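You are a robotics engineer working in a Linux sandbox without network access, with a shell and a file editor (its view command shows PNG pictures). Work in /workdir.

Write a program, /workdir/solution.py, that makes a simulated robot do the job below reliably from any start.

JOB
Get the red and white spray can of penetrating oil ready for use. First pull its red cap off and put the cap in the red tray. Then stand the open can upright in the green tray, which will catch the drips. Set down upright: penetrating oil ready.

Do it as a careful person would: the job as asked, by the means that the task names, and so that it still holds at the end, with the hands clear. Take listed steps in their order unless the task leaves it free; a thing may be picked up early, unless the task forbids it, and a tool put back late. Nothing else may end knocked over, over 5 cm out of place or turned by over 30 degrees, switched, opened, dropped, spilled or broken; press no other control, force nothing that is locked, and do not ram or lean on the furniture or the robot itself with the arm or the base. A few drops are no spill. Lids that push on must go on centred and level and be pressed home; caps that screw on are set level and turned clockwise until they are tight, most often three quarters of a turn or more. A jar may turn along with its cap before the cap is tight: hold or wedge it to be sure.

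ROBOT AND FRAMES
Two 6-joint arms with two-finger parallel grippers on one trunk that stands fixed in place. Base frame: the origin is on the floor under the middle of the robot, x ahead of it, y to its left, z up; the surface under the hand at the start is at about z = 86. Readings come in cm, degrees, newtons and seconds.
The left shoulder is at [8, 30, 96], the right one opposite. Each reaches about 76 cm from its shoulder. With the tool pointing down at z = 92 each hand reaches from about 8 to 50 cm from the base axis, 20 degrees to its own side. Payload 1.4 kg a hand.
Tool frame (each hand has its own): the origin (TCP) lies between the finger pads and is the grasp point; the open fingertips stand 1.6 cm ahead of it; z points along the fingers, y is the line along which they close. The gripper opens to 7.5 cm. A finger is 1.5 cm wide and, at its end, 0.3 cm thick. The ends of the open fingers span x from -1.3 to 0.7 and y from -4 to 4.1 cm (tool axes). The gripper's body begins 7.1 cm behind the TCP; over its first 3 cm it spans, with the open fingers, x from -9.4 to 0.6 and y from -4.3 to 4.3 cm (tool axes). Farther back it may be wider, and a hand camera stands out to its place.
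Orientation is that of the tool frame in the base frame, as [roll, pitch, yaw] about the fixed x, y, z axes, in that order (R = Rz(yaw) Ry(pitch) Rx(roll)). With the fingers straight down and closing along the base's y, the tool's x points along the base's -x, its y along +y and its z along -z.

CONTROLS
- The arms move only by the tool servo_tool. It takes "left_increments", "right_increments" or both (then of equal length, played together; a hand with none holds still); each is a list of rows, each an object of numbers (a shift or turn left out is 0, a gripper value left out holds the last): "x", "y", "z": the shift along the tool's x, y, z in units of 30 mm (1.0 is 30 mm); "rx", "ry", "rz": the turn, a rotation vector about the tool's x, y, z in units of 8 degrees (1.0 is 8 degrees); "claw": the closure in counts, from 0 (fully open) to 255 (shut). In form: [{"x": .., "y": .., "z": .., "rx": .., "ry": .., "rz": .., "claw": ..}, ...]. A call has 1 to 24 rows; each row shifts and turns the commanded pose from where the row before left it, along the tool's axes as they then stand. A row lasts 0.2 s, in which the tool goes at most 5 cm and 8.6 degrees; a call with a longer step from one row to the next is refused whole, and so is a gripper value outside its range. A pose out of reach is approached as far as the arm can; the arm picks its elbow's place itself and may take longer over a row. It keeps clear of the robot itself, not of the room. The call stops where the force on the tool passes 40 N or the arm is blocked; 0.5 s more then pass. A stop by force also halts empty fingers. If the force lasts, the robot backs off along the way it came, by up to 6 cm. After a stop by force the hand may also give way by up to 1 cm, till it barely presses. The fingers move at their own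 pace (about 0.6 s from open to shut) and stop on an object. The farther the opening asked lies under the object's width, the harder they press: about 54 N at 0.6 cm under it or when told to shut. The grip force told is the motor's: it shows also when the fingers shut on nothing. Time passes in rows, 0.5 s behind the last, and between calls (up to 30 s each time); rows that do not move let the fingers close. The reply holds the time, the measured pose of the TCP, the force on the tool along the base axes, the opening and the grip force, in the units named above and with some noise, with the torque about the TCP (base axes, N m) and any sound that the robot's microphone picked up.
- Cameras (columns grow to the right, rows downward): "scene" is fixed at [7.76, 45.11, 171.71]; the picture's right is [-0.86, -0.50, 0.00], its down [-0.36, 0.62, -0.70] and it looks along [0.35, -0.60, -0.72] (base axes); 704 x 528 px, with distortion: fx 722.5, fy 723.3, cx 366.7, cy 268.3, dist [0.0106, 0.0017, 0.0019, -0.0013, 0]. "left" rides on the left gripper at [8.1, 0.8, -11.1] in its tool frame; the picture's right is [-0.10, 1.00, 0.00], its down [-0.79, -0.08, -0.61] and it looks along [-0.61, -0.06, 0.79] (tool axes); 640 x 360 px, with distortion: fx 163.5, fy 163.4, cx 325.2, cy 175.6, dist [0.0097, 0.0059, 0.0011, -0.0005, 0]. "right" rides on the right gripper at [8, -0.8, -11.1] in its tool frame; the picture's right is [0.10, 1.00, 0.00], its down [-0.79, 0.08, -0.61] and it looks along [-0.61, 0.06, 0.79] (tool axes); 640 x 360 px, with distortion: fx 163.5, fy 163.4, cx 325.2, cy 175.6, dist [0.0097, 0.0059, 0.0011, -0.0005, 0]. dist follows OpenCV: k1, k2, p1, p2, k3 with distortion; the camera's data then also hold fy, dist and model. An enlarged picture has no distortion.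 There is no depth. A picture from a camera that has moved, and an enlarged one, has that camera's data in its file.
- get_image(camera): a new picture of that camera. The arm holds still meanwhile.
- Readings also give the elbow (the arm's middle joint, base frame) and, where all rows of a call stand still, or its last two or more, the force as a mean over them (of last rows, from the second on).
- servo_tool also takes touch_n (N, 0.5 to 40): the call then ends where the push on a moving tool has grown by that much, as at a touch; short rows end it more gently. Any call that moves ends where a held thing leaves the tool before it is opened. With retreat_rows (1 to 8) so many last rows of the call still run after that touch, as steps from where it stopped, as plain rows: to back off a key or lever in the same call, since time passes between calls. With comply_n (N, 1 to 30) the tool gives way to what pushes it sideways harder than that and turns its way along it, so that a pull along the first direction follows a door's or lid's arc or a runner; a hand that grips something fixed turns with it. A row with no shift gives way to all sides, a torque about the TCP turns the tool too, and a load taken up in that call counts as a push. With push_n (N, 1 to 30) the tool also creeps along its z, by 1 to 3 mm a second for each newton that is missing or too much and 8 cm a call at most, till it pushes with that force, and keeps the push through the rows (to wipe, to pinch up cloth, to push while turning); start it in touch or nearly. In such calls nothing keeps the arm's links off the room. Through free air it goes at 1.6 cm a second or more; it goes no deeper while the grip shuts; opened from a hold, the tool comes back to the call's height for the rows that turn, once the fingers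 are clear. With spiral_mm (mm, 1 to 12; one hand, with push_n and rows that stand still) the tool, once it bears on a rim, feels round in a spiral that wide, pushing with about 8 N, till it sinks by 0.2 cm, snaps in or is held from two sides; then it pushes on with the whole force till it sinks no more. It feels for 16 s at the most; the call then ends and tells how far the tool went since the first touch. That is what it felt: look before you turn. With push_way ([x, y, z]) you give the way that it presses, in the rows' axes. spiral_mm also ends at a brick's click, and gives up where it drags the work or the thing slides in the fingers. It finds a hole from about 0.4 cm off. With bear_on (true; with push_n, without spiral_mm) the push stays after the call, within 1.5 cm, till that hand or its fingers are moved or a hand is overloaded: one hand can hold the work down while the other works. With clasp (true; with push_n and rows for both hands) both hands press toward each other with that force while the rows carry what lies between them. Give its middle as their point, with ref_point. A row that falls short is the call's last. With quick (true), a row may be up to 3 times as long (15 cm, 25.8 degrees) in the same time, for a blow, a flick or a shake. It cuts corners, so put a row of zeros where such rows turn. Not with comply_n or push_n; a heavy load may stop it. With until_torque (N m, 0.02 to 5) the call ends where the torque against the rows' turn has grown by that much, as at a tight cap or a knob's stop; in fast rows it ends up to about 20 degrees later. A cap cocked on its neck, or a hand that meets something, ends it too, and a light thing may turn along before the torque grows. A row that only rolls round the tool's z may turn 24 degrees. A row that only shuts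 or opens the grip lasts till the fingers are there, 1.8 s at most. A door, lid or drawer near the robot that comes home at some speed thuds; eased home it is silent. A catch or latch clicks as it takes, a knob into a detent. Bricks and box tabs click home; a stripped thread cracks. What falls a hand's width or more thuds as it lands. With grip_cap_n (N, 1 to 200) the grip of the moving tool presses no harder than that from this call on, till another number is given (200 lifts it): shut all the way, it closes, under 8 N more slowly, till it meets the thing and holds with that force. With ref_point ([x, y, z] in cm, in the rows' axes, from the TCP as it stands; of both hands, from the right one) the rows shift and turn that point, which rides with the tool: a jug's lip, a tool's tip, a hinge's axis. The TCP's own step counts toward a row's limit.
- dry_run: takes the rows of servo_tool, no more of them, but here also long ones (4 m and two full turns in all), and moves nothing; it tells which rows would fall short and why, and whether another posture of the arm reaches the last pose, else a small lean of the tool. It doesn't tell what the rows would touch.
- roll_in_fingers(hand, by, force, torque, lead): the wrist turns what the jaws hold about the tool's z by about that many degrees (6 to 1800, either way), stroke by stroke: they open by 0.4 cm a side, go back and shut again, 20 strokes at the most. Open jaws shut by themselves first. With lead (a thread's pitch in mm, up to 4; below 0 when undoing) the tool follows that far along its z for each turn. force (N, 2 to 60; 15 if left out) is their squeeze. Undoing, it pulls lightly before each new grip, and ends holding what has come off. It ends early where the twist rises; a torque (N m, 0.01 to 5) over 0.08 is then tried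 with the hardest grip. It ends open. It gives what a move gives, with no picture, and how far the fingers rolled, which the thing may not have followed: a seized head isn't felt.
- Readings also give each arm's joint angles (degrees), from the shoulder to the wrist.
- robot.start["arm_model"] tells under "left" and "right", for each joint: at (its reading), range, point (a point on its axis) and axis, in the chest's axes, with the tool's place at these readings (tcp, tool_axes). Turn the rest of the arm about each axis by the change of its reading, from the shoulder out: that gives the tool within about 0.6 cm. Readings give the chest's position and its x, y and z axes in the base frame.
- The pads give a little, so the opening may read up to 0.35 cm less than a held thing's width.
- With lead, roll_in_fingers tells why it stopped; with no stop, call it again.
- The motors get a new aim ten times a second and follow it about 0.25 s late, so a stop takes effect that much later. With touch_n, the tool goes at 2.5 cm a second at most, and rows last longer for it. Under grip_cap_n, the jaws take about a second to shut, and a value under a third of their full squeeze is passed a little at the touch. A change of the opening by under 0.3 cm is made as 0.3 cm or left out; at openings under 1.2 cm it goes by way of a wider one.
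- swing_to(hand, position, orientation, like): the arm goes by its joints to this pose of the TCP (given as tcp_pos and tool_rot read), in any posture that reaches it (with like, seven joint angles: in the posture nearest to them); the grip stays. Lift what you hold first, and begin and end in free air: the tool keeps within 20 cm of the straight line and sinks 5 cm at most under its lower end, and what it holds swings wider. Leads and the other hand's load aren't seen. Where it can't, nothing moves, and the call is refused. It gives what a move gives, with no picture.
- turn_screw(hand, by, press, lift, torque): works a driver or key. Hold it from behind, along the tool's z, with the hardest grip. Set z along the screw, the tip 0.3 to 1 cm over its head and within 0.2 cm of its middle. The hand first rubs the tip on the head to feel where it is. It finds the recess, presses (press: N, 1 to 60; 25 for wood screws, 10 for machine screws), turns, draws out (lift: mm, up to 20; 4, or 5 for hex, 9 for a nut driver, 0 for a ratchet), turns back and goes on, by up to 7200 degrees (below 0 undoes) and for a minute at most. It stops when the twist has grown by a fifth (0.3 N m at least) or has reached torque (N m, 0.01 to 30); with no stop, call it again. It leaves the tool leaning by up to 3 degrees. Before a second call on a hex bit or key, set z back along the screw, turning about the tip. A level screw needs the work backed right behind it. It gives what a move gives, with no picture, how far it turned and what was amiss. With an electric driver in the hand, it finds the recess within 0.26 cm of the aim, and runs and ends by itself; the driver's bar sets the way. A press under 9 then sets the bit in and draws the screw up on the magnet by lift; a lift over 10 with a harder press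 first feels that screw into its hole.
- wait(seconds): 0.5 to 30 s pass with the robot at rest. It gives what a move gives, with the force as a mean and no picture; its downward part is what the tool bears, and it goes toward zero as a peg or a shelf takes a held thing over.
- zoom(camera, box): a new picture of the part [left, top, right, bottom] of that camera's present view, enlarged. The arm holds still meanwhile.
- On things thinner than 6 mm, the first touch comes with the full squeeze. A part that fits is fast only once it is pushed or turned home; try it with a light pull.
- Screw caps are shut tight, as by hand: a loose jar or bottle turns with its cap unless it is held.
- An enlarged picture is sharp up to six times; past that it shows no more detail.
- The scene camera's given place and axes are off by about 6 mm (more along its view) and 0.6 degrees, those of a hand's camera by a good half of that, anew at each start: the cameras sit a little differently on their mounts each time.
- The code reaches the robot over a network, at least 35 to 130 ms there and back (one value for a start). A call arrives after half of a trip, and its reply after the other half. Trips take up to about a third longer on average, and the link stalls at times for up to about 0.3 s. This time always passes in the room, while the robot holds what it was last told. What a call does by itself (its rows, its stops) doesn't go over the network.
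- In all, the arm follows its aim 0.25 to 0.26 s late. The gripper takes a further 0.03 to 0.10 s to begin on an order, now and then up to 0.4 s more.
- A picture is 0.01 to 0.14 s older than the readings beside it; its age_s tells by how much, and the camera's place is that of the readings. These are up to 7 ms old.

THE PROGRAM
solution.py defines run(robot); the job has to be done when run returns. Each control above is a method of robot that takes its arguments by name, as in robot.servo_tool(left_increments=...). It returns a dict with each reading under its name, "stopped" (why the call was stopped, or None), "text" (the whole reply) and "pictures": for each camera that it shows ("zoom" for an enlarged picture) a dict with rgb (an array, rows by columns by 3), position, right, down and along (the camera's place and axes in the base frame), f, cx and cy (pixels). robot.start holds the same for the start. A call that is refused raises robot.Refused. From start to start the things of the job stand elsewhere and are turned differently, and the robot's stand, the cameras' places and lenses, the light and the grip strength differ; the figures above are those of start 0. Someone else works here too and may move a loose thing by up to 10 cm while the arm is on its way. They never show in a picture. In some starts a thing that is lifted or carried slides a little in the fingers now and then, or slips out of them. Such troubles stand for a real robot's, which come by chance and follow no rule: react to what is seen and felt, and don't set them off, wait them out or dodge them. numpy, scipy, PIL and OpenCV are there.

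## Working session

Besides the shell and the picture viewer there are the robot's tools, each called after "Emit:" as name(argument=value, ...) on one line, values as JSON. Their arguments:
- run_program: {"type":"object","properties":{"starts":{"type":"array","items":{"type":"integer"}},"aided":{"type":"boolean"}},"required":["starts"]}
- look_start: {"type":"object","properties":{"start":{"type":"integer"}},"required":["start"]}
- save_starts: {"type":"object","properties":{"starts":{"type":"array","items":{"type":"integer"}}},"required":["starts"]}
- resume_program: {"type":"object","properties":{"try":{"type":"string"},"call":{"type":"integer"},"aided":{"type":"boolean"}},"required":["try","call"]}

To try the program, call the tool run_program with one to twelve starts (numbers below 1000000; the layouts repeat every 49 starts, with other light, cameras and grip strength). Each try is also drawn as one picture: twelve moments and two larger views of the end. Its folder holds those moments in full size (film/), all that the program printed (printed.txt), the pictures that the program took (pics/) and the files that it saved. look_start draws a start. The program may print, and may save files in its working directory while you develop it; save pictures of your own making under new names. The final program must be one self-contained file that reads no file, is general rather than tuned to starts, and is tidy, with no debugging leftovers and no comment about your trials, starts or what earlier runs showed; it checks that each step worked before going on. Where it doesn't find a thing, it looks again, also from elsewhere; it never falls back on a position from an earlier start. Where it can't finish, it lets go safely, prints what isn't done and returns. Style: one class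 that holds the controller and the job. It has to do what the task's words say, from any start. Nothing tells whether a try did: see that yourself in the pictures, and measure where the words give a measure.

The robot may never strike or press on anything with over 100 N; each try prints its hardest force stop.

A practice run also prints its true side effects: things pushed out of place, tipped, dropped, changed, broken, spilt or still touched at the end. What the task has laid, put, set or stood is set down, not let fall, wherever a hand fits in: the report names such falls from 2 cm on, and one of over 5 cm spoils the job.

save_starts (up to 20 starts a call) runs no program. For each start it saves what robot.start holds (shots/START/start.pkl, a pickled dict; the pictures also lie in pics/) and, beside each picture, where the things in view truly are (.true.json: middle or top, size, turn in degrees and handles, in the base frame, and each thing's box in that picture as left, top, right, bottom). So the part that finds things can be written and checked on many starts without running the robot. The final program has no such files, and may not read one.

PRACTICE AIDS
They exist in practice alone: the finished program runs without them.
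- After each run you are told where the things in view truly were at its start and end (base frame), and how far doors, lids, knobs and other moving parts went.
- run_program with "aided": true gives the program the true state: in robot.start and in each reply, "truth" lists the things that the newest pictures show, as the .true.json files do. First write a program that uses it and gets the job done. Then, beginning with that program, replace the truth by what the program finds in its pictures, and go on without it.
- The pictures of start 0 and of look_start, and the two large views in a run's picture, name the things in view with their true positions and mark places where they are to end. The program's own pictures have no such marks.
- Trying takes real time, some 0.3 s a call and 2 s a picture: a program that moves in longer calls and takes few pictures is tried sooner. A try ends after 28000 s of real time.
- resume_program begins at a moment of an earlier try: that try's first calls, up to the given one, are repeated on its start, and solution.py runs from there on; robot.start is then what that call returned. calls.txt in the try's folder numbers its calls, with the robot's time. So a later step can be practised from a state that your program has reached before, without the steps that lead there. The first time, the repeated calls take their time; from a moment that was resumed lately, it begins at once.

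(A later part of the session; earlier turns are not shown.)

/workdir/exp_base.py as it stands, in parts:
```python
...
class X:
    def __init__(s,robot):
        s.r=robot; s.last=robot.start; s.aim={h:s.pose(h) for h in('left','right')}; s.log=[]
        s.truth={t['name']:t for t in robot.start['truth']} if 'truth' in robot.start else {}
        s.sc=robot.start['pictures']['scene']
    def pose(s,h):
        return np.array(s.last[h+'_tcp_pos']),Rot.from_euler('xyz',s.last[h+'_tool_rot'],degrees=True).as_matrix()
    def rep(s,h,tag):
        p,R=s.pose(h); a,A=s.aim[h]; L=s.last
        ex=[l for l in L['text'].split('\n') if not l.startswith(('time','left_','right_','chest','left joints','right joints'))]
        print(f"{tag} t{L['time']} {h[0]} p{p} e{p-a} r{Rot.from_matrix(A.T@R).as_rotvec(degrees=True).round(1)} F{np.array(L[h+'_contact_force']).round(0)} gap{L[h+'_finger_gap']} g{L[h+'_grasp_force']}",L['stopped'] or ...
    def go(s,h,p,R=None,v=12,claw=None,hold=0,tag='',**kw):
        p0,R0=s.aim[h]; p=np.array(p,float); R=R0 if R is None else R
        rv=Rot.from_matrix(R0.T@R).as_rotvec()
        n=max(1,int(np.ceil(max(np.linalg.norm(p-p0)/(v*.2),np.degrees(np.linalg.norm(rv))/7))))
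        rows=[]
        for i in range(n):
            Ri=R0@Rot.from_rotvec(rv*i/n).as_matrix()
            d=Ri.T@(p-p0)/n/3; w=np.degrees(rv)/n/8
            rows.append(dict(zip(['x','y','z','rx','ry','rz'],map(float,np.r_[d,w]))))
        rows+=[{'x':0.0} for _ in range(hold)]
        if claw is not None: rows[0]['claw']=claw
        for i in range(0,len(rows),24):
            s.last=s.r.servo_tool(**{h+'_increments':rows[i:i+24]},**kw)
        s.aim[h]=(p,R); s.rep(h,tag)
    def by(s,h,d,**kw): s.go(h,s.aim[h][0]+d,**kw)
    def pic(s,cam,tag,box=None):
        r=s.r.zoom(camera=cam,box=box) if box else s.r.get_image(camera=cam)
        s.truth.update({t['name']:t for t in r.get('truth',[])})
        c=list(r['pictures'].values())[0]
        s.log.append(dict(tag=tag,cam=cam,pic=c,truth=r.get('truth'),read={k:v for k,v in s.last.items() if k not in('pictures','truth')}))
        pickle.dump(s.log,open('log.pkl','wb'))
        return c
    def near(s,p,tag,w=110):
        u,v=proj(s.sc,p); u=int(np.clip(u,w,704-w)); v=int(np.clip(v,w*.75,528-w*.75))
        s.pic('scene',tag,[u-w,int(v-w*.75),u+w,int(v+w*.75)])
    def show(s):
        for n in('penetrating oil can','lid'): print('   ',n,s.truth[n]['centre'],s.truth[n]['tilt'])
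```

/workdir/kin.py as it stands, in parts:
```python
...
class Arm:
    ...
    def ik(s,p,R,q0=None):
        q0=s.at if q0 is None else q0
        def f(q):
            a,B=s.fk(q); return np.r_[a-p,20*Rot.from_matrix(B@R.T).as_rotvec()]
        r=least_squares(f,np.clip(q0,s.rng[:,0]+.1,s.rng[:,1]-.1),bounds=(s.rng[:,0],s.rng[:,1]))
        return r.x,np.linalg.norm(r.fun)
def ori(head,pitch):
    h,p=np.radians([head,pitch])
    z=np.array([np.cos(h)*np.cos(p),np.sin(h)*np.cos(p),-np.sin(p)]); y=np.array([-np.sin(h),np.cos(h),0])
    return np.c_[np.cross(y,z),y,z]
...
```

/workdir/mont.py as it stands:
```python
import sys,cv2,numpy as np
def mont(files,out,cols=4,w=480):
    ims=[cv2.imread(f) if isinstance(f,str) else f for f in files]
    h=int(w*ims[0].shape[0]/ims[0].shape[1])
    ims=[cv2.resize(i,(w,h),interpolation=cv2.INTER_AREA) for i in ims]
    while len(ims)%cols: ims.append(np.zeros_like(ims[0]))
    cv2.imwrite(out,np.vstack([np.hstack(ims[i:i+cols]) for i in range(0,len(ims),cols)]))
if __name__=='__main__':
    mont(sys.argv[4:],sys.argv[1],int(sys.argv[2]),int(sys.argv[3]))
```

```bash
cd /workdir; head -58 runs/004_start10/printed.txt | cut -c1-220; ls runs/004_start10
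```

```text
up t1.4 r p[ 39.79 -29.81  97.04] e[-0.08 -0.02 -0.51] r[0.  0.8 0. ] F[ 3. -1. -1.] gap7.5 g0.0  
home t3.4 r p[ 27.81 -29.83 104.03] e[-0.19  0.17  0.03] r[-0.1  0.5 -0.1] F[ 2. -2.  4.] gap7.5 g0.1  
up t4.8 l p[39.78 30.33 97.14] e[-0.1   0.01 -0.56] r[-0.   0.8  0. ] F[-2. -0. -3.] gap7.5 g0.0  
home t6.8 l p[ 28.03  30.   104.02] e[0.03 0.   0.02] r[-0.1  0.4  0.5] F[0. 1. 3.] gap7.5 g0.0  
zero t7.6 r p[ 27.81 -29.82 104.01] e[-0.19  0.18  0.01] r[-0.1  0.5 -0.1] F[ 1. -1.  2.] gap7.5 g0.1  
zero t8.4 r p[ 27.81 -29.82 104.01] e[-0.19  0.18  0.01] r[-0.1  0.5 -0.1] F[ 1. -2.  1.] gap7.5 g0.2  
zero t9.2 r p[ 27.81 -29.82 104.01] e[-0.19  0.18  0.01] r[-0.1  0.5 -0.1] F[ 1. -2.  1.] gap7.5 g0.1  
pre t11.8 r p[39.06 -9.93 98.79] e[-0.29 -0.1  -0.21] r[0.4 0.4 0.4] F[-6. -1. -1.] gap7.5 g0.1  
pre t13.0 r p[41.48 -5.67 94.86] e[-0.37 -0.17 -0.14] r[-0.1  0.4  0. ] F[-4. -2.  1.] gap7.5 g0.0  
corr t13.9 r p[41.92 -5.53 95.15] e[-0.3  -0.2   0.01] r[ 0.  -0.  -0.3] F[-4. -2.  2.] gap7.5 g0.1  
in t15.7 r p[45.44  0.63 95.43] e[-0.28 -0.1   0.29] r[-0.4 -0.3 -0.5] F[-4. -2.  0.] gap7.5 g0.0  
    penetrating oil can [45.4, 0.6, 94.1] 0
    lid [45.4, 0.6, 101.3] 0
shut t17.4 r p[45.35  0.73 95.41] e[-0.37  0.    0.27] r[-0.7 -0.3  0.3] F[-3. -1.  1.] gap6.6 g53.6  
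    penetrating oil can [45.6, 0.5, 94.1] 1
    lid [45.5, 0.6, 101.3] 1
press t19.0 r p[45.38  0.83 95.38] e[-0.34  0.1   0.74] r[-0.8 -0.6  0.3] F[-4. -1.  4.] gap6.6 g53.6  
press t20.4 r p[45.56  1.   95.41] e[-0.16  0.27  1.27] r[-0.9 -1.5  0.1] F[-2. -2.  4.] gap6.58 g52.1  
press t21.8 r p[45.69  1.17 95.44] e[-0.03  0.44  1.8 ] r[-1.2 -2.3 -0.3] F[-2. -2.  4.] gap6.55 g51.6  
pre t24.4 l p[ 39.47  11.1  106.59] e[-0.1   0.2  -0.11] r[-0.6 -0.1 -0.2] F[-6.  0. -5.] gap7.5 g0.1  
pre t25.7 l p[ 41.83   6.58 102.99] e[-0.08  0.1   0.29] r[ 0.2 -0.4  0.4] F[-1.  2.  1.] gap7.5 g0.0  
corr t26.6 l p[ 41.95   6.52 102.81] e[-0.05  0.14  0.4 ] r[ 0.1 -0.5  0.5] F[-1.  1.  2.] gap7.5 g0.1  
in t28.4 l p[ 44.65   2.68 101.84] e[-0.63  2.48  0.43] r[-1.   2.5 -0.9] F[-9. 12.  2.] gap7.5 g0.0  
    penetrating oil can [48.0, -1.4, 94.3] 3
    lid [47.8, -1.1, 101.5] 3
shut t32.0 l p[ 44.54   2.59 100.19] e[-0.74  2.39 -1.22] r[-1.7  5.5 -2.3] F[ 3. -1.  2.] gap0.0 g0.1 stopped in row 1 (left hand): the held thing left the tool; the commanded pose is now the measured one ['stopped in r
    penetrating oil can [48.2, -1.3, 94.3] 3
    lid [47.8, -1.0, 101.5] 3
pull t33.6 l p[ 44.94   2.39 101.03] e[-0.34  2.19 -1.18] r[-2.   4.5 -1.8] F[-3.  2. -2.] gap0.0 g0.2  
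     t33.6 r p[47.79 -0.89 95.55] e[ 2.07 -1.62  1.91] r[ 5.1 -2.4  0.8] F[-0. -0. -1.] gap6.53 g49.6  
pull t35.1 l p[ 44.95   2.37 101.75] e[-0.33  2.17 -1.26] r[-2.   4.5 -1.8] F[-3.  1. -2.] gap0.0 g0.1  
     t35.1 r p[47.79 -0.88 95.55] e[ 2.07 -1.61  1.91] r[ 5.1 -2.4  0.8] F[0. 0. 1.] gap6.53 g49.7  
pull t36.5 l p[ 44.89   2.43 102.69] e[-0.39  2.23 -1.12] r[-2.   4.6 -1.9] F[-5.  3. -3.] gap0.0 g0.0  
     t36.5 r p[47.78 -0.88 95.55] e[ 2.06 -1.61  1.91] r[ 5.1 -2.4  0.8] F[-0. -1.  0.] gap6.53 g49.5  
pull t37.9 l p[ 44.85   2.41 103.46] e[-0.43  2.21 -1.15] r[-2.   4.8 -2. ] F[-4.  3. -2.] gap0.0 g0.0  
     t37.9 r p[47.78 -0.88 95.55] e[ 2.06 -1.61  1.91] r[ 5.1 -2.4  0.8] F[ 1. -1.  0.] gap6.53 g49.9  
pull t39.3 l p[ 44.82   2.47 104.3 ] e[-0.46  2.27 -1.11] r[-1.9  4.9 -2. ] F[-5.  4. -3.] gap0.0 g0.0  
     t39.3 r p[47.78 -0.88 95.55] e[ 2.06 -1.61  1.91] r[ 5.1 -2.4  0.8] F[-1. -0.  1.] gap6.53 g50.1  
pull t40.7 l p[ 45.1    2.29 105.36] e[-0.18  2.09 -0.85] r[-2.1  4.3 -1.7] F[-0.  0. -0.] gap0.0 g0.0  
     t40.7 r p[47.78 -0.88 95.55] e[ 2.06 -1.61  1.91] r[ 5.1 -2.4  0.8] F[ 1. -0.  0.] gap6.53 g49.7  
pull t42.1 l p[ 45.2    2.13 106.16] e[-0.08  1.93 -0.85] r[-2.2  3.9 -1.5] F[-3.  3. -2.] gap0.0 g0.0  
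     t42.1 r p[47.78 -0.88 95.55] e[ 2.06 -1.61  1.91] r[ 5.1 -2.4  0.8] F[-0. -0.  0.] gap6.53 g49.8  
pull t43.5 l p[ 45.14   2.05 106.92] e[-0.14  1.85 -0.89] r[-2.1  4.1 -1.5] F[-3.  4. -3.] gap0.0 g0.0  
     t43.5 r p[47.78 -0.88 95.55] e[ 2.06 -1.61  1.91] r[ 5.1 -2.4  0.8] F[ 1. -1. -0.] gap6.53 g50.1  
pull t44.9 l p[ 45.16   2.04 107.75] e[-0.12  1.84 -0.86] r[-2.1  4.  -1.4] F[-4.  3. -4.] gap0.0 g0.1  
     t44.9 r p[47.78 -0.88 95.56] e[ 2.06 -1.61  1.92] r[ 5.1 -2.4  0.8] F[-0.  0.  0.] gap6.53 g49.9  
pull t46.3 l p[ 45.26   1.96 108.57] e[-0.02  1.76 -0.84] r[-2.   4.  -1.4] F[-3.  2. -4.] gap0.0 g0.0  
     t46.3 r p[47.78 -0.87 95.56] e[ 2.06 -1.6   1.92] r[ 5.  -2.4  0.8] F[ 0. -0.  0.] gap6.53 g49.8  
    penetrating oil can [48.2, -1.3, 94.3] 4
    lid [47.8, -1.0, 101.5] 4
overred t49.2 l p[ 44.02  21.97 100.33] e[-1.18  1.87  0.33] r[-3.3  3.6  1.2] F[ 6. -2.  3.] gap0.0 g0.1  
overred t50.7 l p[43.82 22.77 92.92] e[-1.38  2.67  0.92] r[-4.   2.8  0.6] F[ 0. -1.  3.] gap0.0 g0.0  
down t52.0 l p[43.73 22.74 92.32] e[-1.47  2.64  0.82] r[-4.   3.   0.6] F[2. 0. 2.] gap0.0 g0.1  
down t53.2 l p[43.7  22.78 91.86] e[-1.5   2.68  0.86] r[-4.   2.9  0.6] F[-1. -1.  2.] gap0.0 g0.0  
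down t54.4 l p[43.56 22.8  91.32] e[-1.64  2.7   0.82] r[-4.   3.   0.6] F[ 1. -1.  1.] gap0.0 g0.0  
down t55.6 l p[43.54 22.82 90.88] e[-1.66  2.72  0.88] r[-4.   2.9  0.6] F[ 1. -1.  2.] gap0.0 g0.1  
down t56.8 l p[43.54 22.86 90.31] e[-1.66  2.76  0.81] r[-4.   2.9  0.6] F[-0.  1.  2.] gap0.0 g0.1  
down t58.0 l p[43.55 22.85 89.86] e[-1.65  2.75  0.86] r[-4.   2.8  0.6] F[-0. -1.  3.] gap0.0 g0.2  
calls.txt
film
film.png
log.pkl
pics
printed.txt
solution.py
```

```bash
cd /workdir; cat > lv.py <<'E'
import sys,pickle,cv2,numpy as np
from mont import mont
L=pickle.load(open(sys.argv[1]+'/log.pkl','rb'))
if len(sys.argv)==2: print([(i,e['cam'],e['tag']) for i,e in enumerate(L)]); sys.exit()
cols,w=int(sys.argv[2]),int(sys.argv[3]); ims=[]
for i in map(int,sys.argv[4:]):
    im=(255*(L[i]['pic']['rgb'][...,::-1]/255.)**.75).astype(np.uint8).copy()
    cv2.putText(im,f"{i} {L[i]['cam']} {L[i]['tag']}",(5,20),0,.7,(0,255,255),2); ims.append(im)
mont(ims,'v/a.png',cols,w)
E
python3 lv.py runs/004_start10; python3 lv.py runs/004_start10 3 600 1 2 3 7 8 9; cp v/a.png v/b.png;  python3 lv.py runs/004_start10 3 600 6 10 15
```

```text
[(0, 'scene', 'home'), (1, 'right', 'pre12'), (2, 'right', 'pre7'), (3, 'right', 'in'), (4, 'scene', 'in'), (5, 'right', 'shut'), (6, 'scene', 'shut'), (7, 'left', 'pre12'), (8, 'left', 'pre7'), (9, 'left', 'in'), (10, 'scene', 'in'), (11, 'left', 'shut'), (12, 'scene', 'shut'), (13, 'left', 'pulled'), (14, 'right', 'pulled'), (15, 'scene', 'pulled'), (16, 'left', 'overred'), (17, 'left', 'overred2'), (18, 'scene', 'capdown'), (19, 'left', 'capleft'), (20, 'right', 'lift'), (21, 'right', 'overgreen'), (22, 'scene', 'overgreen'), (23, 'right', 'end'), (24, 'scene', 'end')]
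```

View /workdir/v/a.png

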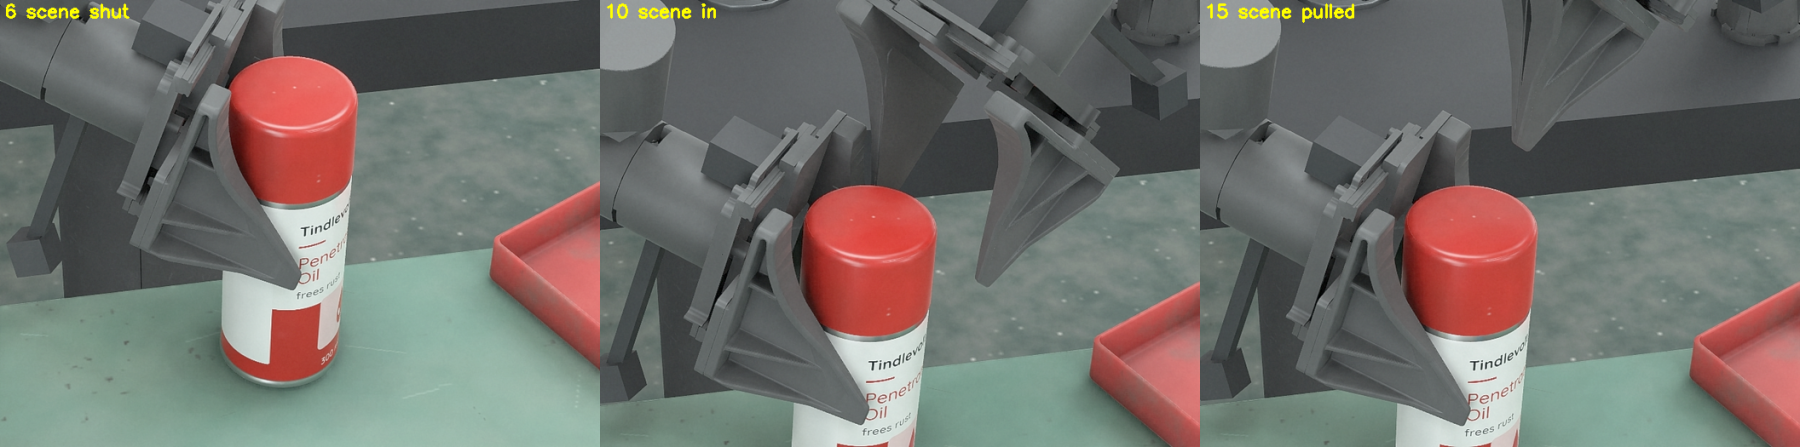

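View /workdir/v/b.png

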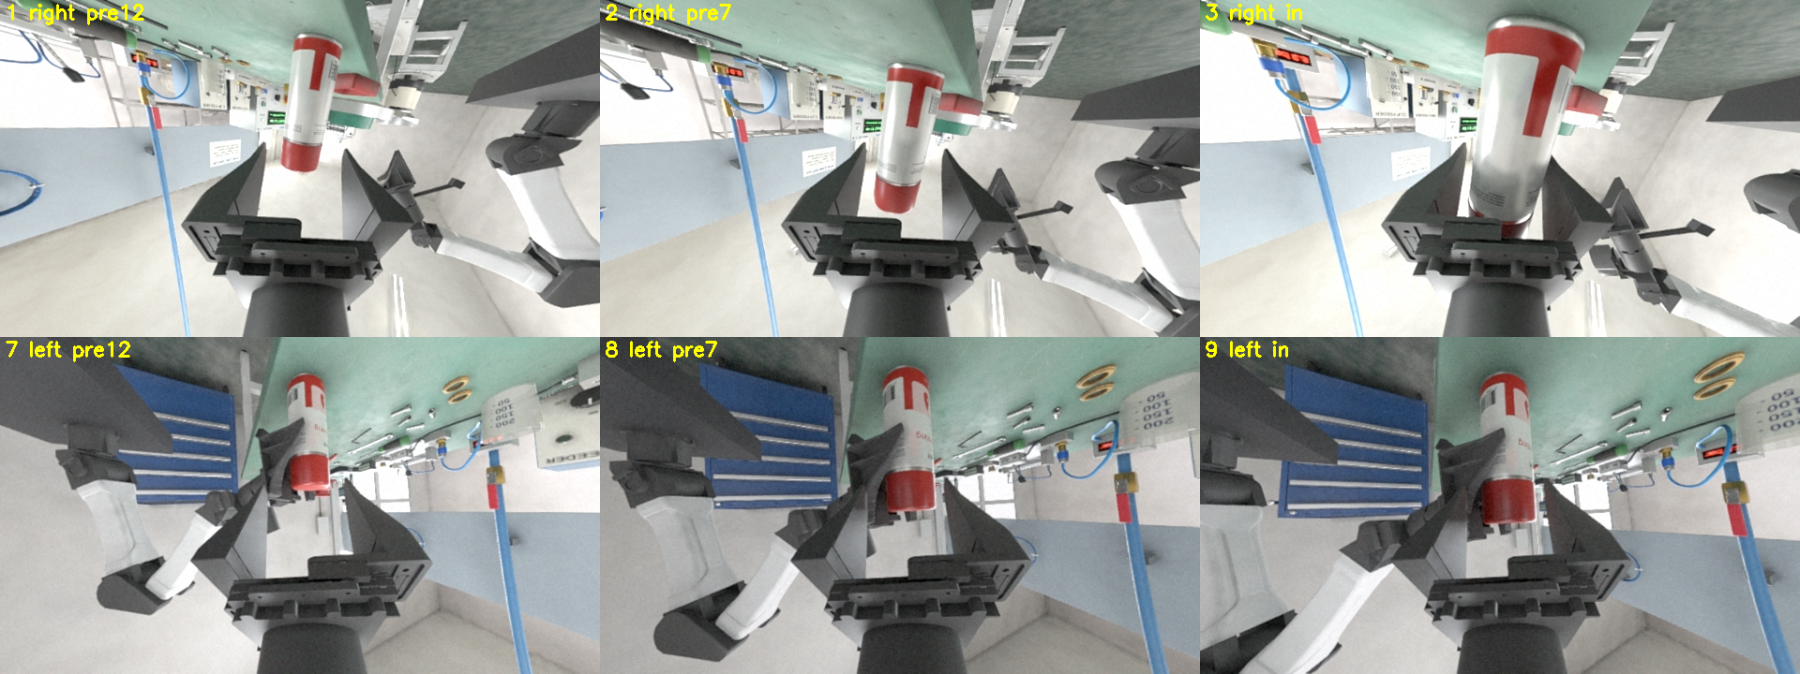

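```bash
cd /workdir; python3 - <<'E'
import cv2,numpy as np,json
from kin import ori
c=json.load(open('runs/003_start10/pics/003_zoom.json')); im=cv2.imread('runs/003_start10/pics/003_zoom.png')
im=(255*(im/255.)**0.6).astype(np.uint8)
P=np.array([45.24,-8.04,111.92]);R=ori(90,0)
outs=[]
for y in (3.75,-3.9,0):
    zs=np.arange(-20,4,.04); xs=np.arange(-15,11,.04)
    Z,X=np.meshgrid(zs,xs); W=P+X[...,None]*R[:,0]+y*R[:,1]+Z[...,None]*R[:,2]-c['position']
    d=W@c['along']; u=c['cx']+c['f']*(W@c['right'])/d; v=c['cy']+c['f']*(W@c['down'])/d
    o=cv2.remap(im,u.astype('f4'),v.astype('f4'),1)
    for z in range(-20,4,2): cv2.line(o,(int((z+20)*25),0),(int((z+20)*25),650),(0,255,255) if z==0 else (0,160,160),1); cv2.putText(o,str(z),(int((z+20)*25)+2,12),0,.4,(255,0,0))
    for x in range(-14,11,2): cv2.line(o,(0,int((x+15)*25)),(600,int((x+15)*25)),(0,255,255) if x==0 else (0,160,160),1); cv2.putText(o,str(x),(2,int((x+15)*25)-2),0,.4,(255,0,0))
    outs.append(o)
cv2.imwrite('v/a.png',np.hstack(outs))
E
```

```text
(no output)
```

View /workdir/v/a.png

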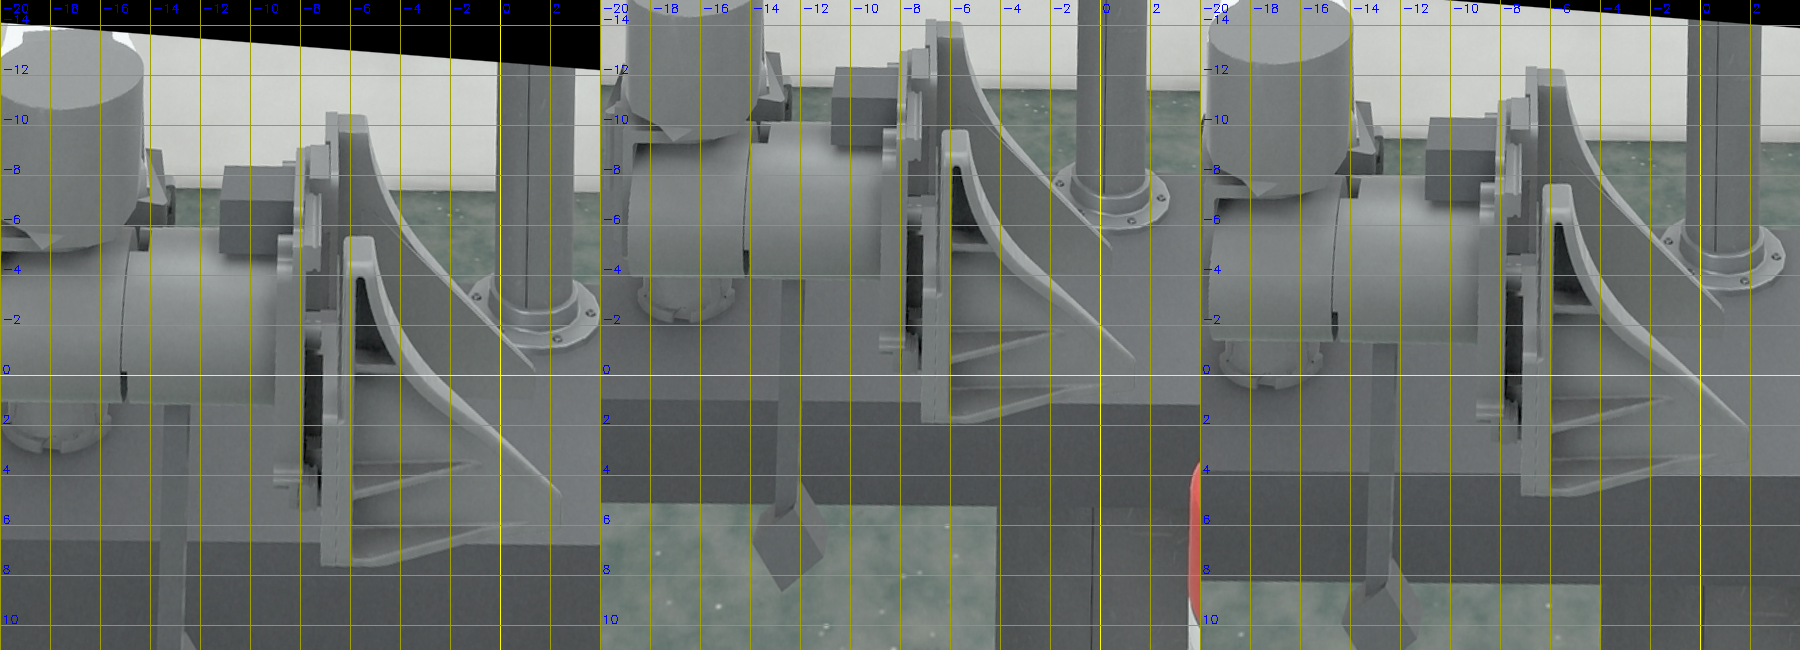

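```bash
cd /workdir; python3 - <<'E'
from kin import *
np.set_printoptions(precision=0,suppress=True,linewidth=200)
d=pickle.load(open('shots/0/start.pkl','rb'))
L,R=Arm(d,'left'),Arm(d,'right')
q0=np.array([20,20,100,0,60,0.])
for can in [(42,0),(48,-8),(48,0),(48,10),(54,0),(54,10)]:
    print('can',can)
    for h in (60,75,90,105):
        q,e=R.ik(np.r_[can,94.3],ori(h,9),q0); o=f' h{h} R {q} e{e:.1f} |'
        for p in (30,40):
          for z in (102,110):
            q,e=L.ik(np.r_[can,z],ori(h-180,p),q0); o+=f' p{p}z{z} {q[2:]} e{e:.1f}'
        print(o)
E
```

```text
can (42, 0)
 h60 R [ 30.  15. 138. -52.  61.  -5.] e0.0 | p30z102 [ 48.  88.  30. -92.] e1.8 p30z110 [ 42.  88.  29. -81.] e4.0 p40z102 [ 46.  88.  40. -88.] e1.8 p40z110 [ 41.  88.  39. -80.] e4.5
 h75 R [ 25.  18. 131. -45.  41. -11.] e0.0 | p30z102 [ 65.  66.  31. -71.] e0.0 p30z110 [ 34.  88.  31. -69.] e0.3 p40z102 [ 56.  74.  42. -70.] e0.0 p40z110 [ 34.  88.  42. -66.] e1.4
 h90 R [ 22.  23. 120. -30.  23. -22.] e0.0 | p30z102 [ 87.  36.  39. -45.] e0.0 p30z110 [ 66.  56.  39. -45.] e0.0 p40z102 [ 76.  51.  48. -49.] e0.0 p40z110 [ 47.  73.  48. -49.] e0.0
 h105 R [ 20.  32.  96.  21.  10. -60.] e0.0 | p30z102 [100.  19.  51. -27.] e0.0 p30z110 [ 81.  37.  51. -27.] e0.0 p40z102 [ 88.  36.  58. -31.] e0.0 p40z110 [ 64.  56.  58. -31.] e0.0
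can (48, -8)
 h60 R [ 14.  19. 131. -47.  44.  -9.] e0.0 | p30z102 [ 14.  83.  29. -74.] e4.2 p30z110 [ 14.  80.  28. -65.] e6.3 p40z102 [ 14.  85.  39. -75.] e4.8 p40z110 [ 14.  83.  38. -68.] e7.3
 h75 R [ 10.  23. 121. -34.  27. -18.] e0.0 | p30z102 [ 14.  76.  33. -58.] e0.9 p30z110 [ 14.  73.  33. -51.] e3.3 p40z102 [ 14.  79.  43. -59.] e2.2 p40z110 [ 14.  77.  43. -53.] e4.8
 h90 R [  8.  30. 102.   5.  12. -46.] e0.0 | p30z102 [ 54.  43.  42. -39.] e0.0 p30z110 [ 14.  68.  43. -38.] e0.7 p40z102 [ 16.  72.  50. -44.] e0.0 p40z110 [ 14.  73.  51. -40.] e2.7
 h105 R [   9.   53.   58.   88.   11. -110.] e1.0 | p30z102 [ 72.  24.  55. -23.] e0.0 p30z110 [ 46.  45.  55. -23.] e0.0 p40z102 [ 52.  46.  61. -28.] e0.0 p40z110 [ 14.  70.  61. -27.] e1.1
can (48, 0)
 h60 R [ 26.  23. 125. -47.  56.  -6.] e0.0 | p30z102 [ 32.  88.  29. -88.] e3.9 p30z110 [ 26.  88.  27. -79.] e6.1 p40z102 [ 31.  88.  39. -87.] e4.0 p40z110 [ 27.  88.  38. -80.] e6.6
 h75 R [ 21.  28. 116. -39.  37. -12.] e0.0 | p30z102 [ 23.  88.  31. -75.] e0.2 p30z110 [ 17.  88.  30. -66.] e2.6 p40z102 [ 23.  88.  41. -73.] e1.0 p40z110 [ 19.  88.  40. -66.] e3.7
 h90 R [ 19.  33. 103. -20.  21. -25.] e0.0 | p30z102 [ 66.  47.  37. -50.] e0.0 p30z110 [ 32.  72.  37. -50.] e0.0 p40z102 [ 50.  63.  46. -53.] e0.0 p40z110 [ 14.  85.  46. -51.] e1.3
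 h105 R [ 18.  48.  68.  47.   9. -73.] e0.0 | p30z102 [ 84.  25.  49. -31.] e0.0 p30z110 [ 62.  45.  49. -31.] e0.0 p40z102 [ 69.  44.  56. -35.] e0.0 p40z110 [ 35.  68.  56. -35.] e0.0
can (48, 10)
 h60 R [ 38.  32. 110. -43.  68.  -4.] e0.0 | p30z102 [  54.   88.   32. -102.] e5.5 p30z110 [ 48.  88.  29. -91.] e7.7 p40z102 [  52.   88.   41. -100.] e4.9 p40z110 [ 47.  88.  39. -92.] e7.5
 h75 R [ 33.  36. 103. -37.  49.  -8.] e0.0 | p30z102 [ 49.  88.  30. -92.] e1.6 p30z110 [ 42.  88.  29. -81.] e3.8 p40z102 [ 46.  88.  40. -88.] e1.6 p40z110 [ 41.  88.  39. -80.] e4.3
 h90 R [ 30.  41.  92. -25.  31. -15.] e0.0 | p30z102 [ 68.  64.  32. -70.] e0.0 p30z110 [ 35.  88.  32. -69.] e0.1 p40z102 [ 59.  72.  42. -69.] e0.0 p40z110 [ 34.  88.  42. -66.] e1.2
 h105 R [ 28.  50.  71.   3.  16. -34.] e0.0 | p30z102 [ 89.  35.  39. -45.] e0.0 p30z110 [ 68.  54.  39. -45.] e0.0 p40z102 [ 77.  50.  48. -48.] e0.0 p40z110 [ 50.  72.  48. -48.] e0.0
can (54, 0)
 h60 R [ 22.  33. 109. -40.  53.  -7.] e0.0 | p30z102 [ 15.  88.  28. -84.] e6.5 p30z110 [ 14.  85.  26. -75.] e8.6 p40z102 [ 17.  88.  38. -85.] e6.7 p40z110 [ 14.  88.  36. -79.] e9.1
 h75 R [ 19.  37.  99. -31.  35. -13.] e0.0 | p30z102 [ 14.  81.  30. -69.] e3.1 p30z110 [ 14.  77.  29. -60.] e5.3 p40z102 [ 14.  83.  40. -70.] e3.9 p40z110 [ 14.  81.  39. -63.] e6.4
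 h90 R [ 17.  44.  83.  -8.  19. -28.] e0.0 | p30z102 [ 19.  71.  36. -53.] e0.0 p30z110 [ 14.  72.  36. -46.] e2.4 p40z102 [ 14.  77.  45. -54.] e1.4 p40z110 [ 14.  76.  45. -49.] e4.1
 h105 R [ 16.  76.  14.  78.   9. -77.] e0.4 | p30z102 [ 62.  35.  46. -33.] e0.0 p30z110 [ 18.  65.  46. -33.] e0.0 p40z102 [ 37.  58.  54. -38.] e0.0 p40z110 [ 14.  72.  54. -35.] e2.1
can (54, 10)
 h60 R [ 33.  41.  95. -36.  64.  -4.] e0.0 | p30z102 [ 37.  88.  31. -97.] e7.3 p30z110 [ 31.  88.  27. -88.] e9.4 p40z102 [ 36.  88.  40. -98.] e6.9 p40z110 [ 32.  88.  38. -90.] e9.4
 h75 R [ 29.  46.  86. -28.  45.  -9.] e0.0 | p30z102 [ 30.  88.  29. -86.] e3.5 p30z110 [ 24.  88.  28. -77.] e5.6 p40z102 [ 29.  88.  39. -84.] e3.7 p40z110 [ 25.  88.  38. -77.] e6.3
 h90 R [ 27.  53.  70. -14.  28. -17.] e0.0 | p30z102 [ 27.  84.  31. -72.] e0.0 p30z110 [ 14.  88.  31. -64.] e2.3 p40z102 [ 19.  88.  41. -70.] e0.8 p40z110 [ 16.  88.  41. -64.] e3.5
 h105 R [ 25.  71.  30.  31.  14. -40.] e0.0 | p30z102 [ 68.  43.  39. -46.] e0.0 p30z110 [ 36.  67.  39. -46.] e0.0 p40z102 [ 52.  61.  47. -50.] e0.0 p40z110 [ 14.  84.  47. -48.] e1.2
```

```bash
cd /workdir; python3 - <<'E'
import re
s=open('exp_base.py').read()
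s=s.replace("s.aim[h]=(p,R); s.rep(h,tag)","s.aim[h]=(p,R); s.rep(h,tag); s.rec.append((tag,h,dict(s.aim),{k:v for k,v in s.last.items() if k not in('pictures','truth')})); pickle.dump(s.rec,open('rec.pkl','wb'))\n        if s.last['stopped']: s.aim[h]=s.pose(h)")
s=s.replace("s.log=[]","s.log=[]; s.rec=[]")
s=s.replace("L['stopped'] or '',ex or '')","str(ex)[:200] if ex else '')")
open('exp_base.py','w').write(s)
E
cat exp_base.py > solution.py; cat >> solution.py <<'E'
def hv(h): return np.array([np.cos(np.radians(h)),np.sin(np.radians(h)),0])
def run(robot):
    x=X(robot); T=x.truth
    can=np.array(T['penetrating oil can']['centre'][:2])
    for h,sg in(('right',-1),('left',1)):
        x.by(h,[0,0,9],tag='up')
        x.go(h,[28,sg*30,104],ori(0,45),v=20,tag='home')
    R=ori(92,9); d=hv(92); g=np.r_[can,94.3]-d*0.4
    x.go('right',g-d*12+[0,0,6],R,tag='pre'); x.pic('right','pre12')
    x.go('right',g-d*6.5,R,tag='pre'); x.pic('right','pre7')
    x.by('right',g-d*6.5-x.pose('right')[0],tag='corr')
    x.by('right',d*6.5,v=6,tag='in'); x.pic('right','in'); x.near(g,'in'); x.show()
    x.by('right',[0,0,0],claw=255,tag='shut'); x.pic('right','shut'); x.near(g,'shut'); x.show()
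    can=np.array(T['lid']['centre'][:2])
    L=ori(-86,35); e=hv(-86); c=np.r_[can,102.1]-e*.2
    x.go('left',c-e*12+[0,0,4],L,tag='pre'); x.pic('left','pre12')
    x.go('left',c-e*6.5+[0,0,1],L,tag='pre'); x.pic('left','pre7')
    x.by('left',c-e*6.5+[0,0,1]-x.pose('left')[0],tag='corr')
    x.by('left',e*6.5-[0,0,1],v=6,tag='in'); x.pic('left','in'); x.near(c,'in'); x.show()
    x.by('left',[0,0,0],claw=255,grip_cap_n=30,hold=5,tag='shut'); x.pic('left','shut');x.near(c,'shut'); x.show()
    x.rep('right','before')
    for n in (8,16):
        x.by('right',[0,0,0],hold=12,push_n=n,push_way=[float(v) for v in R.T@[0,0,-1]],bear_on=True,tag='bear'); x.rep('left','   ')
        x.near(c,'bear'); x.show()
    for i in range(10):
        x.by('left',[0,0,1],hold=2,tag='pull'); x.rep('right','    ')
        if i%2: x.near(c,'pull'); x.show()
    x.pic('left','pulled'); x.pic('right','pulled')
E
```

```text
(no output)
```

Emit:
run_program(starts=[10], aided=true)

```text
start 10: the program ran to its end; ended at 46 s after 47 calls; force stops 0; side effects: lube is still touched; lube/cap is still touched; picture: runs/005_start10/film.png
truly, at the start (base frame, cm): penetrating oil can middle [45.2, 0.3, 94.1], turned 146.0 degrees; reject tray top [45.2, 20.1, 86.4], turned -154.0 degrees; good tray top [55.7, -23.3, 86.4], turned -114.0 degrees; red reject tray middle [45.2, 20.1, 87.5], turned -154.0 degrees; green pass tray middle [55.7, -23.3, 87.5], turned -114.0 degrees; pliers middle [70.3, -33.2, 86.8], turned -80.0 degrees; lid middle [45.2, 0.3, 101.3], turned 146.0 degrees; hex key middle [71.0, -10.0, 86.2], turned -82.0 degrees; insulating tape middle [72.0, -46.0, 86.9], turned -90.0 degrees; scorched ring middle [71.0, 11.0, 86.3], turned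 -90.0 degrees; yellow clip tray middle [75.0, 47.0, 87.5], turned -90.0 degrees; socket screw middle [68.5, 2.9, 86.5], turned -102.0 degrees; spanner middle [77.0, -14.0, 86.4], turned -94.0 degrees; steel setting disc middle [80.0, -35.0, 86.5], turned -90.0 degrees; scorched ring middle [76.0, 9.8, 86.3], turned -90.0 degrees; spring clip middle [78.6, 49.7, 86.6], turned -88.0 degrees
truly, at the end (base frame, cm): penetrating oil can middle [46.3, 1.2, 94.3], turned 134.0 degrees; reject tray top [45.2, 20.1, 86.4], turned -154.0 degrees; good tray top [55.7, -23.3, 86.4], turned -114.0 degrees; lid middle [46.1, 1.0, 111.3], turned 135.0 degrees; red reject tray middle [45.2, 20.1, 87.5], turned -154.0 degrees; socket screw middle [68.5, 2.9, 86.5], turned -102.0 degrees; green pass tray middle [55.7, -23.3, 87.5], turned -114.0 degrees; hex key middle [71.0, -10.0, 86.2], turned -82.0 degrees; scorched ring middle [71.0, 11.0, 86.3], turned -90.0 degrees; socket screw middle [73.7, 0.4, 86.5], turned -66.0 degrees; socket screw middle [77.2, 4.8, 86.5], turned -21.0 degrees; scorched ring middle [76.0, 9.8, 86.3], turned -90.0 degrees; spanner middle [77.0, -14.0, 86.4], turned -94.0 degrees; pliers middle [70.3, -33.2, 86.8], turned -80.0 degrees; flat screwdriver middle [84.0, -15.0, 87.5], turned -87.0 degrees; measuring cup middle [86.0, 13.0, 90.3], turned -90.0 degrees
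d [46.1, 1.0, 101.4] 1
pull t34.6 l p[ 45.89   1.34 101.7 ] e[-0.05  0.02 -0.75] r[0.3 0.2 0.2] F[-5.  1. -6.] gap6.58 g27.1 
     t34.6 r p[45.6  -0.29 94.44] e[ 0.61 -0.26  0.88] r[ 1.4 -1.1  0.2] F[-8. -6. 18.] gap6.58 g53.4 
pull t36.0 l p[ 46.11   1.35 102.99] e[ 0.17  0.03 -0.46] r[-0.   0.4  0.6] F[-2. -1. -2.] gap6.55 g26.4 ['heard: pop']
     t36.0 r p[45.68 -0.26 94.46] e[ 0.69 -0.23  0.9 ] r[ 1.5 -1.3  0. ] F[-8. -5. 18.] gap6.58 g52.9 ['heard: pop']
    penetrating oil can [46.3, 1.2, 94.3] 1
    lid [46.3, 1.0, 102.7] 1
pull t37.3 l p[ 45.85   1.39 103.97] e[-0.09  0.07 -0.48] r[0.2 0.5 0.3] F[-3.  0. -3.] gap6.55 g27.0 
     t37.3 r p[45.68 -0.26 94.46] e[ 0.69 -0.23  0.9 ] r[ 1.6 -1.3  0. ] F[-8. -5. 18.] gap6.58 g52.7 
pull t38.5 l p[ 45.82   1.43 105.48] e[-0.12  0.11  0.03] r[-0.2  0.2  0.7] F[-5.  1. -4.] gap6.55 g26.8 
     t38.5 r p[45.68 -0.26 94.46] e[ 0.69 -0.23  0.9 ] r[ 1.5 -1.3  0. ] F[-8. -6. 18.] gap6.58 g52.7 
    penetrating oil can [46.3, 1.2, 94.3] 1
    lid [46.1, 1.1, 105.2] 1
pull t39.8 l p[ 45.7    1.41 106.72] e[-0.24  0.09  0.27] r[-0.3 -0.   0.9] F[-6.  2. -4.] gap6.55 g27.0 
     t39.8 r p[45.69 -0.26 94.47] e[ 0.7  -0.23  0.91] r[ 1.5 -1.3  0. ] F[-7. -6. 17.] gap6.58 g53.0 
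pull t41.0 l p[ 45.72   1.44 107.71] e[-0.22  0.12  0.26] r[-0.3  0.1  0.8] F[-6.  1. -4.] gap6.55 g27.0 
     t41.0 r p[45.69 -0.26 94.47] e[ 0.7  -0.23  0.91] r[ 1.5 -1.3  0. ] F[-8. -5. 17.] gap6.58 g53.4 
    penetrating oil can [46.3, 1.2, 94.3] 1
    lid [46.0, 1.1, 107.5] 1
pull t42.3 l p[ 45.8    1.37 108.58] e[-0.14  0.05  0.13] r[-0.3 -0.   0.9] F[-5.  2. -3.] gap6.55 g27.3 
     t42.3 r p[45.69 -0.26 94.47] e[ 0.7  -0.23  0.91] r[ 1.5 -1.3  0. ] F[-7. -5. 18.] gap6.58 g52.4 
pull t43.5 l p[ 45.72   1.46 109.59] e[-0.22  0.14  0.14] r[-0.3  0.1  0.8] F[-6.  2. -5.] gap6.55 g27.1 
     t43.5 r p[45.69 -0.26 94.47] e[ 0.7  -0.23  0.91] r[ 1.5 -1.3  0. ] F[-8. -5. 17.] gap6.58 g53.5 
    penetrating oil can [46.3, 1.2, 94.3] 1
    lid [46.0, 1.1, 109.4] 1
pull t44.8 l p[ 45.82   1.43 110.63] e[-0.12  0.11  0.18] r[-0.4  0.1  0.8] F[-6.  2. -4.] gap6.55 g27.3 
     t44.8 r p[45.69 -0.26 94.47] e[ 0.7  -0.23  0.91] r[ 1.6 -1.3  0.1] F[-7. -4. 18.] gap6.58 g52.9 
pull t46.0 l p[ 45.89   1.38 111.55] e[-0.05  0.06  0.1 ] r[-0.3 -0.   0.9] F[-6.  1. -4.] gap6.55 g27.0 
     t46.0 r p[45.69 -0.26 94.47] e[ 0.7  -0.23  0.91] r[ 1.5 -1.3  0.1] F[-7. -5. 17.] gap6.58 g53.4 
    penetrating oil can [46.3, 1.2, 94.3] 1
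    lid [46.1, 1.0, 111.3] 1
```

```bash
cd /workdir; sed -n 5,32p runs/005_start10/printed.txt | cut -c1-330; python3 lv.py runs/005_start10; python3 lv.py runs/005_start10 3 600 9 13 18; cp v/a.png v/b.png; python3 lv.py runs/005_start10 3 600 2 4 7 8 19 20
```

```text
pre t10.2 r p[ 45.45 -12.36 100.2 ] e[-0.18 -0.27 -0.1 ] r[ 0.3  0.5 -0.2] F[-7.  3. -1.] gap7.5 g0.1 
pre t11.6 r p[45.66 -6.67 95.04] e[ 0.22 -0.07  0.74] r[ 0.1 -0.5 -1.1] F[ 1. -1.  2.] gap7.5 g0.1 
corr t12.6 r p[45.48 -6.63 94.39] e[ 0.26 -0.11  0.83] r[ 0.4 -0.4 -0.8] F[ 1. -3.  4.] gap7.5 g0.1 
in t14.3 r p[45.18 -0.37 94.43] e[ 0.19 -0.34  0.87] r[ 0.5 -0.3 -0.9] F[-3. -3.  4.] gap7.5 g0.1 
    penetrating oil can [45.4, 1.1, 94.1] 0
    lid [45.4, 1.1, 101.3] 0
shut t16.0 r p[45.21 -0.28 94.46] e[ 0.22 -0.25  0.9 ] r[ 0.5 -0.4 -0.7] F[-1. -2.  5.] gap6.6 g54.5 
    penetrating oil can [45.8, 1.2, 94.1] 0
    lid [45.8, 1.2, 101.3] 0
pre t19.4 l p[ 44.71  13.58 106.12] e[-0.24  0.21  0.02] r[-0.8  0.5  0.1] F[-7.  0. -4.] gap7.5 g0.0 
pre t20.7 l p[ 45.18   7.96 103.75] e[-0.15  0.08  0.65] r[-0.4 -0.6  0.8] F[1. 1. 2.] gap7.5 g0.1 
corr t21.6 l p[ 45.33   7.85 102.96] e[-0.16  0.04  0.51] r[-0.3 -0.5  0.7] F[0. 1. 3.] gap7.5 g0.0 
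in t23.4 l p[ 45.64   1.49 101.52] e[-0.3   0.17  0.07] r[ 0.2 -0.1  0.1] F[-1.  1. -0.] gap7.5 g0.2 
    penetrating oil can [45.8, 1.2, 94.1] 0
    lid [45.8, 1.2, 101.3] 0
shut t26.0 l p[ 45.52   1.45 101.51] e[-0.42  0.13  0.06] r[ 0.7  0.1 -0.2] F[-2.  2.  1.] gap6.6 g26.8 
    penetrating oil can [45.8, 1.2, 94.1] 0
    lid [45.9, 1.2, 101.3] 0
before t26.0 r p[45.27 -0.29 94.44] e[ 0.28 -0.26  0.88] r[ 0.6 -0.4 -0.6] F[-2. -2.  3.] gap6.6 g53.9 
bear t29.4 r p[45.32 -0.27 94.39] e[ 0.33 -0.24  0.83] r[ 0.8 -0.5 -0.5] F[-3. -5. 10.] gap6.6 g54.3 
    t29.4 l p[ 45.59   1.44 101.51] e[-0.35  0.12  0.06] r[ 0.5  0.1 -0.1] F[-1.  2.  1.] gap6.58 g26.6 
    penetrating oil can [45.9, 1.2, 94.1] 0
    lid [45.9, 1.2, 101.3] 0
bear t33.3 r p[45.54 -0.3  94.38] e[ 0.55 -0.27  0.82] r[ 1.3 -1.  -0. ] F[-10.  -7.  18.] gap6.58 g53.5 
    t33.3 l p[ 45.81   1.34 101.61] e[-0.13  0.02  0.16] r[ 0.1 -0.2  0.3] F[-2. -0. -0.] gap6.58 g27.5 
    penetrating oil can [46.1, 1.1, 94.2] 1
    lid [46.1, 1.0, 101.4] 1
pull t34.6 l p[ 45.89   1.34 101.7 ] e[-0.05  0.02 -0.75] r[0.3 0.2 0.2] F[-5.  1. -6.] gap6.58 g27.1 
[(0, 'right', 'pre12'), (1, 'right', 'pre7'), (2, 'right', 'in'), (3, 'scene', 'in'), (4, 'right', 'shut'), (5, 'scene', 'shut'), (6, 'left', 'pre12'), (7, 'left', 'pre7'), (8, 'left', 'in'), (9, 'scene', 'in'), (10, 'left', 'shut'), (11, 'scene', 'shut'), (12, 'scene', 'bear'), (13, 'scene', 'bear'), (14, 'scene', 'pull'), (15, 'scene', 'pull'), (16, 'scene', 'pull'), (17, 'scene', 'pull'), (18, 'scene', 'pull'), (19, 'left', 'pulled'), (20, 'right', 'pulled')]
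```

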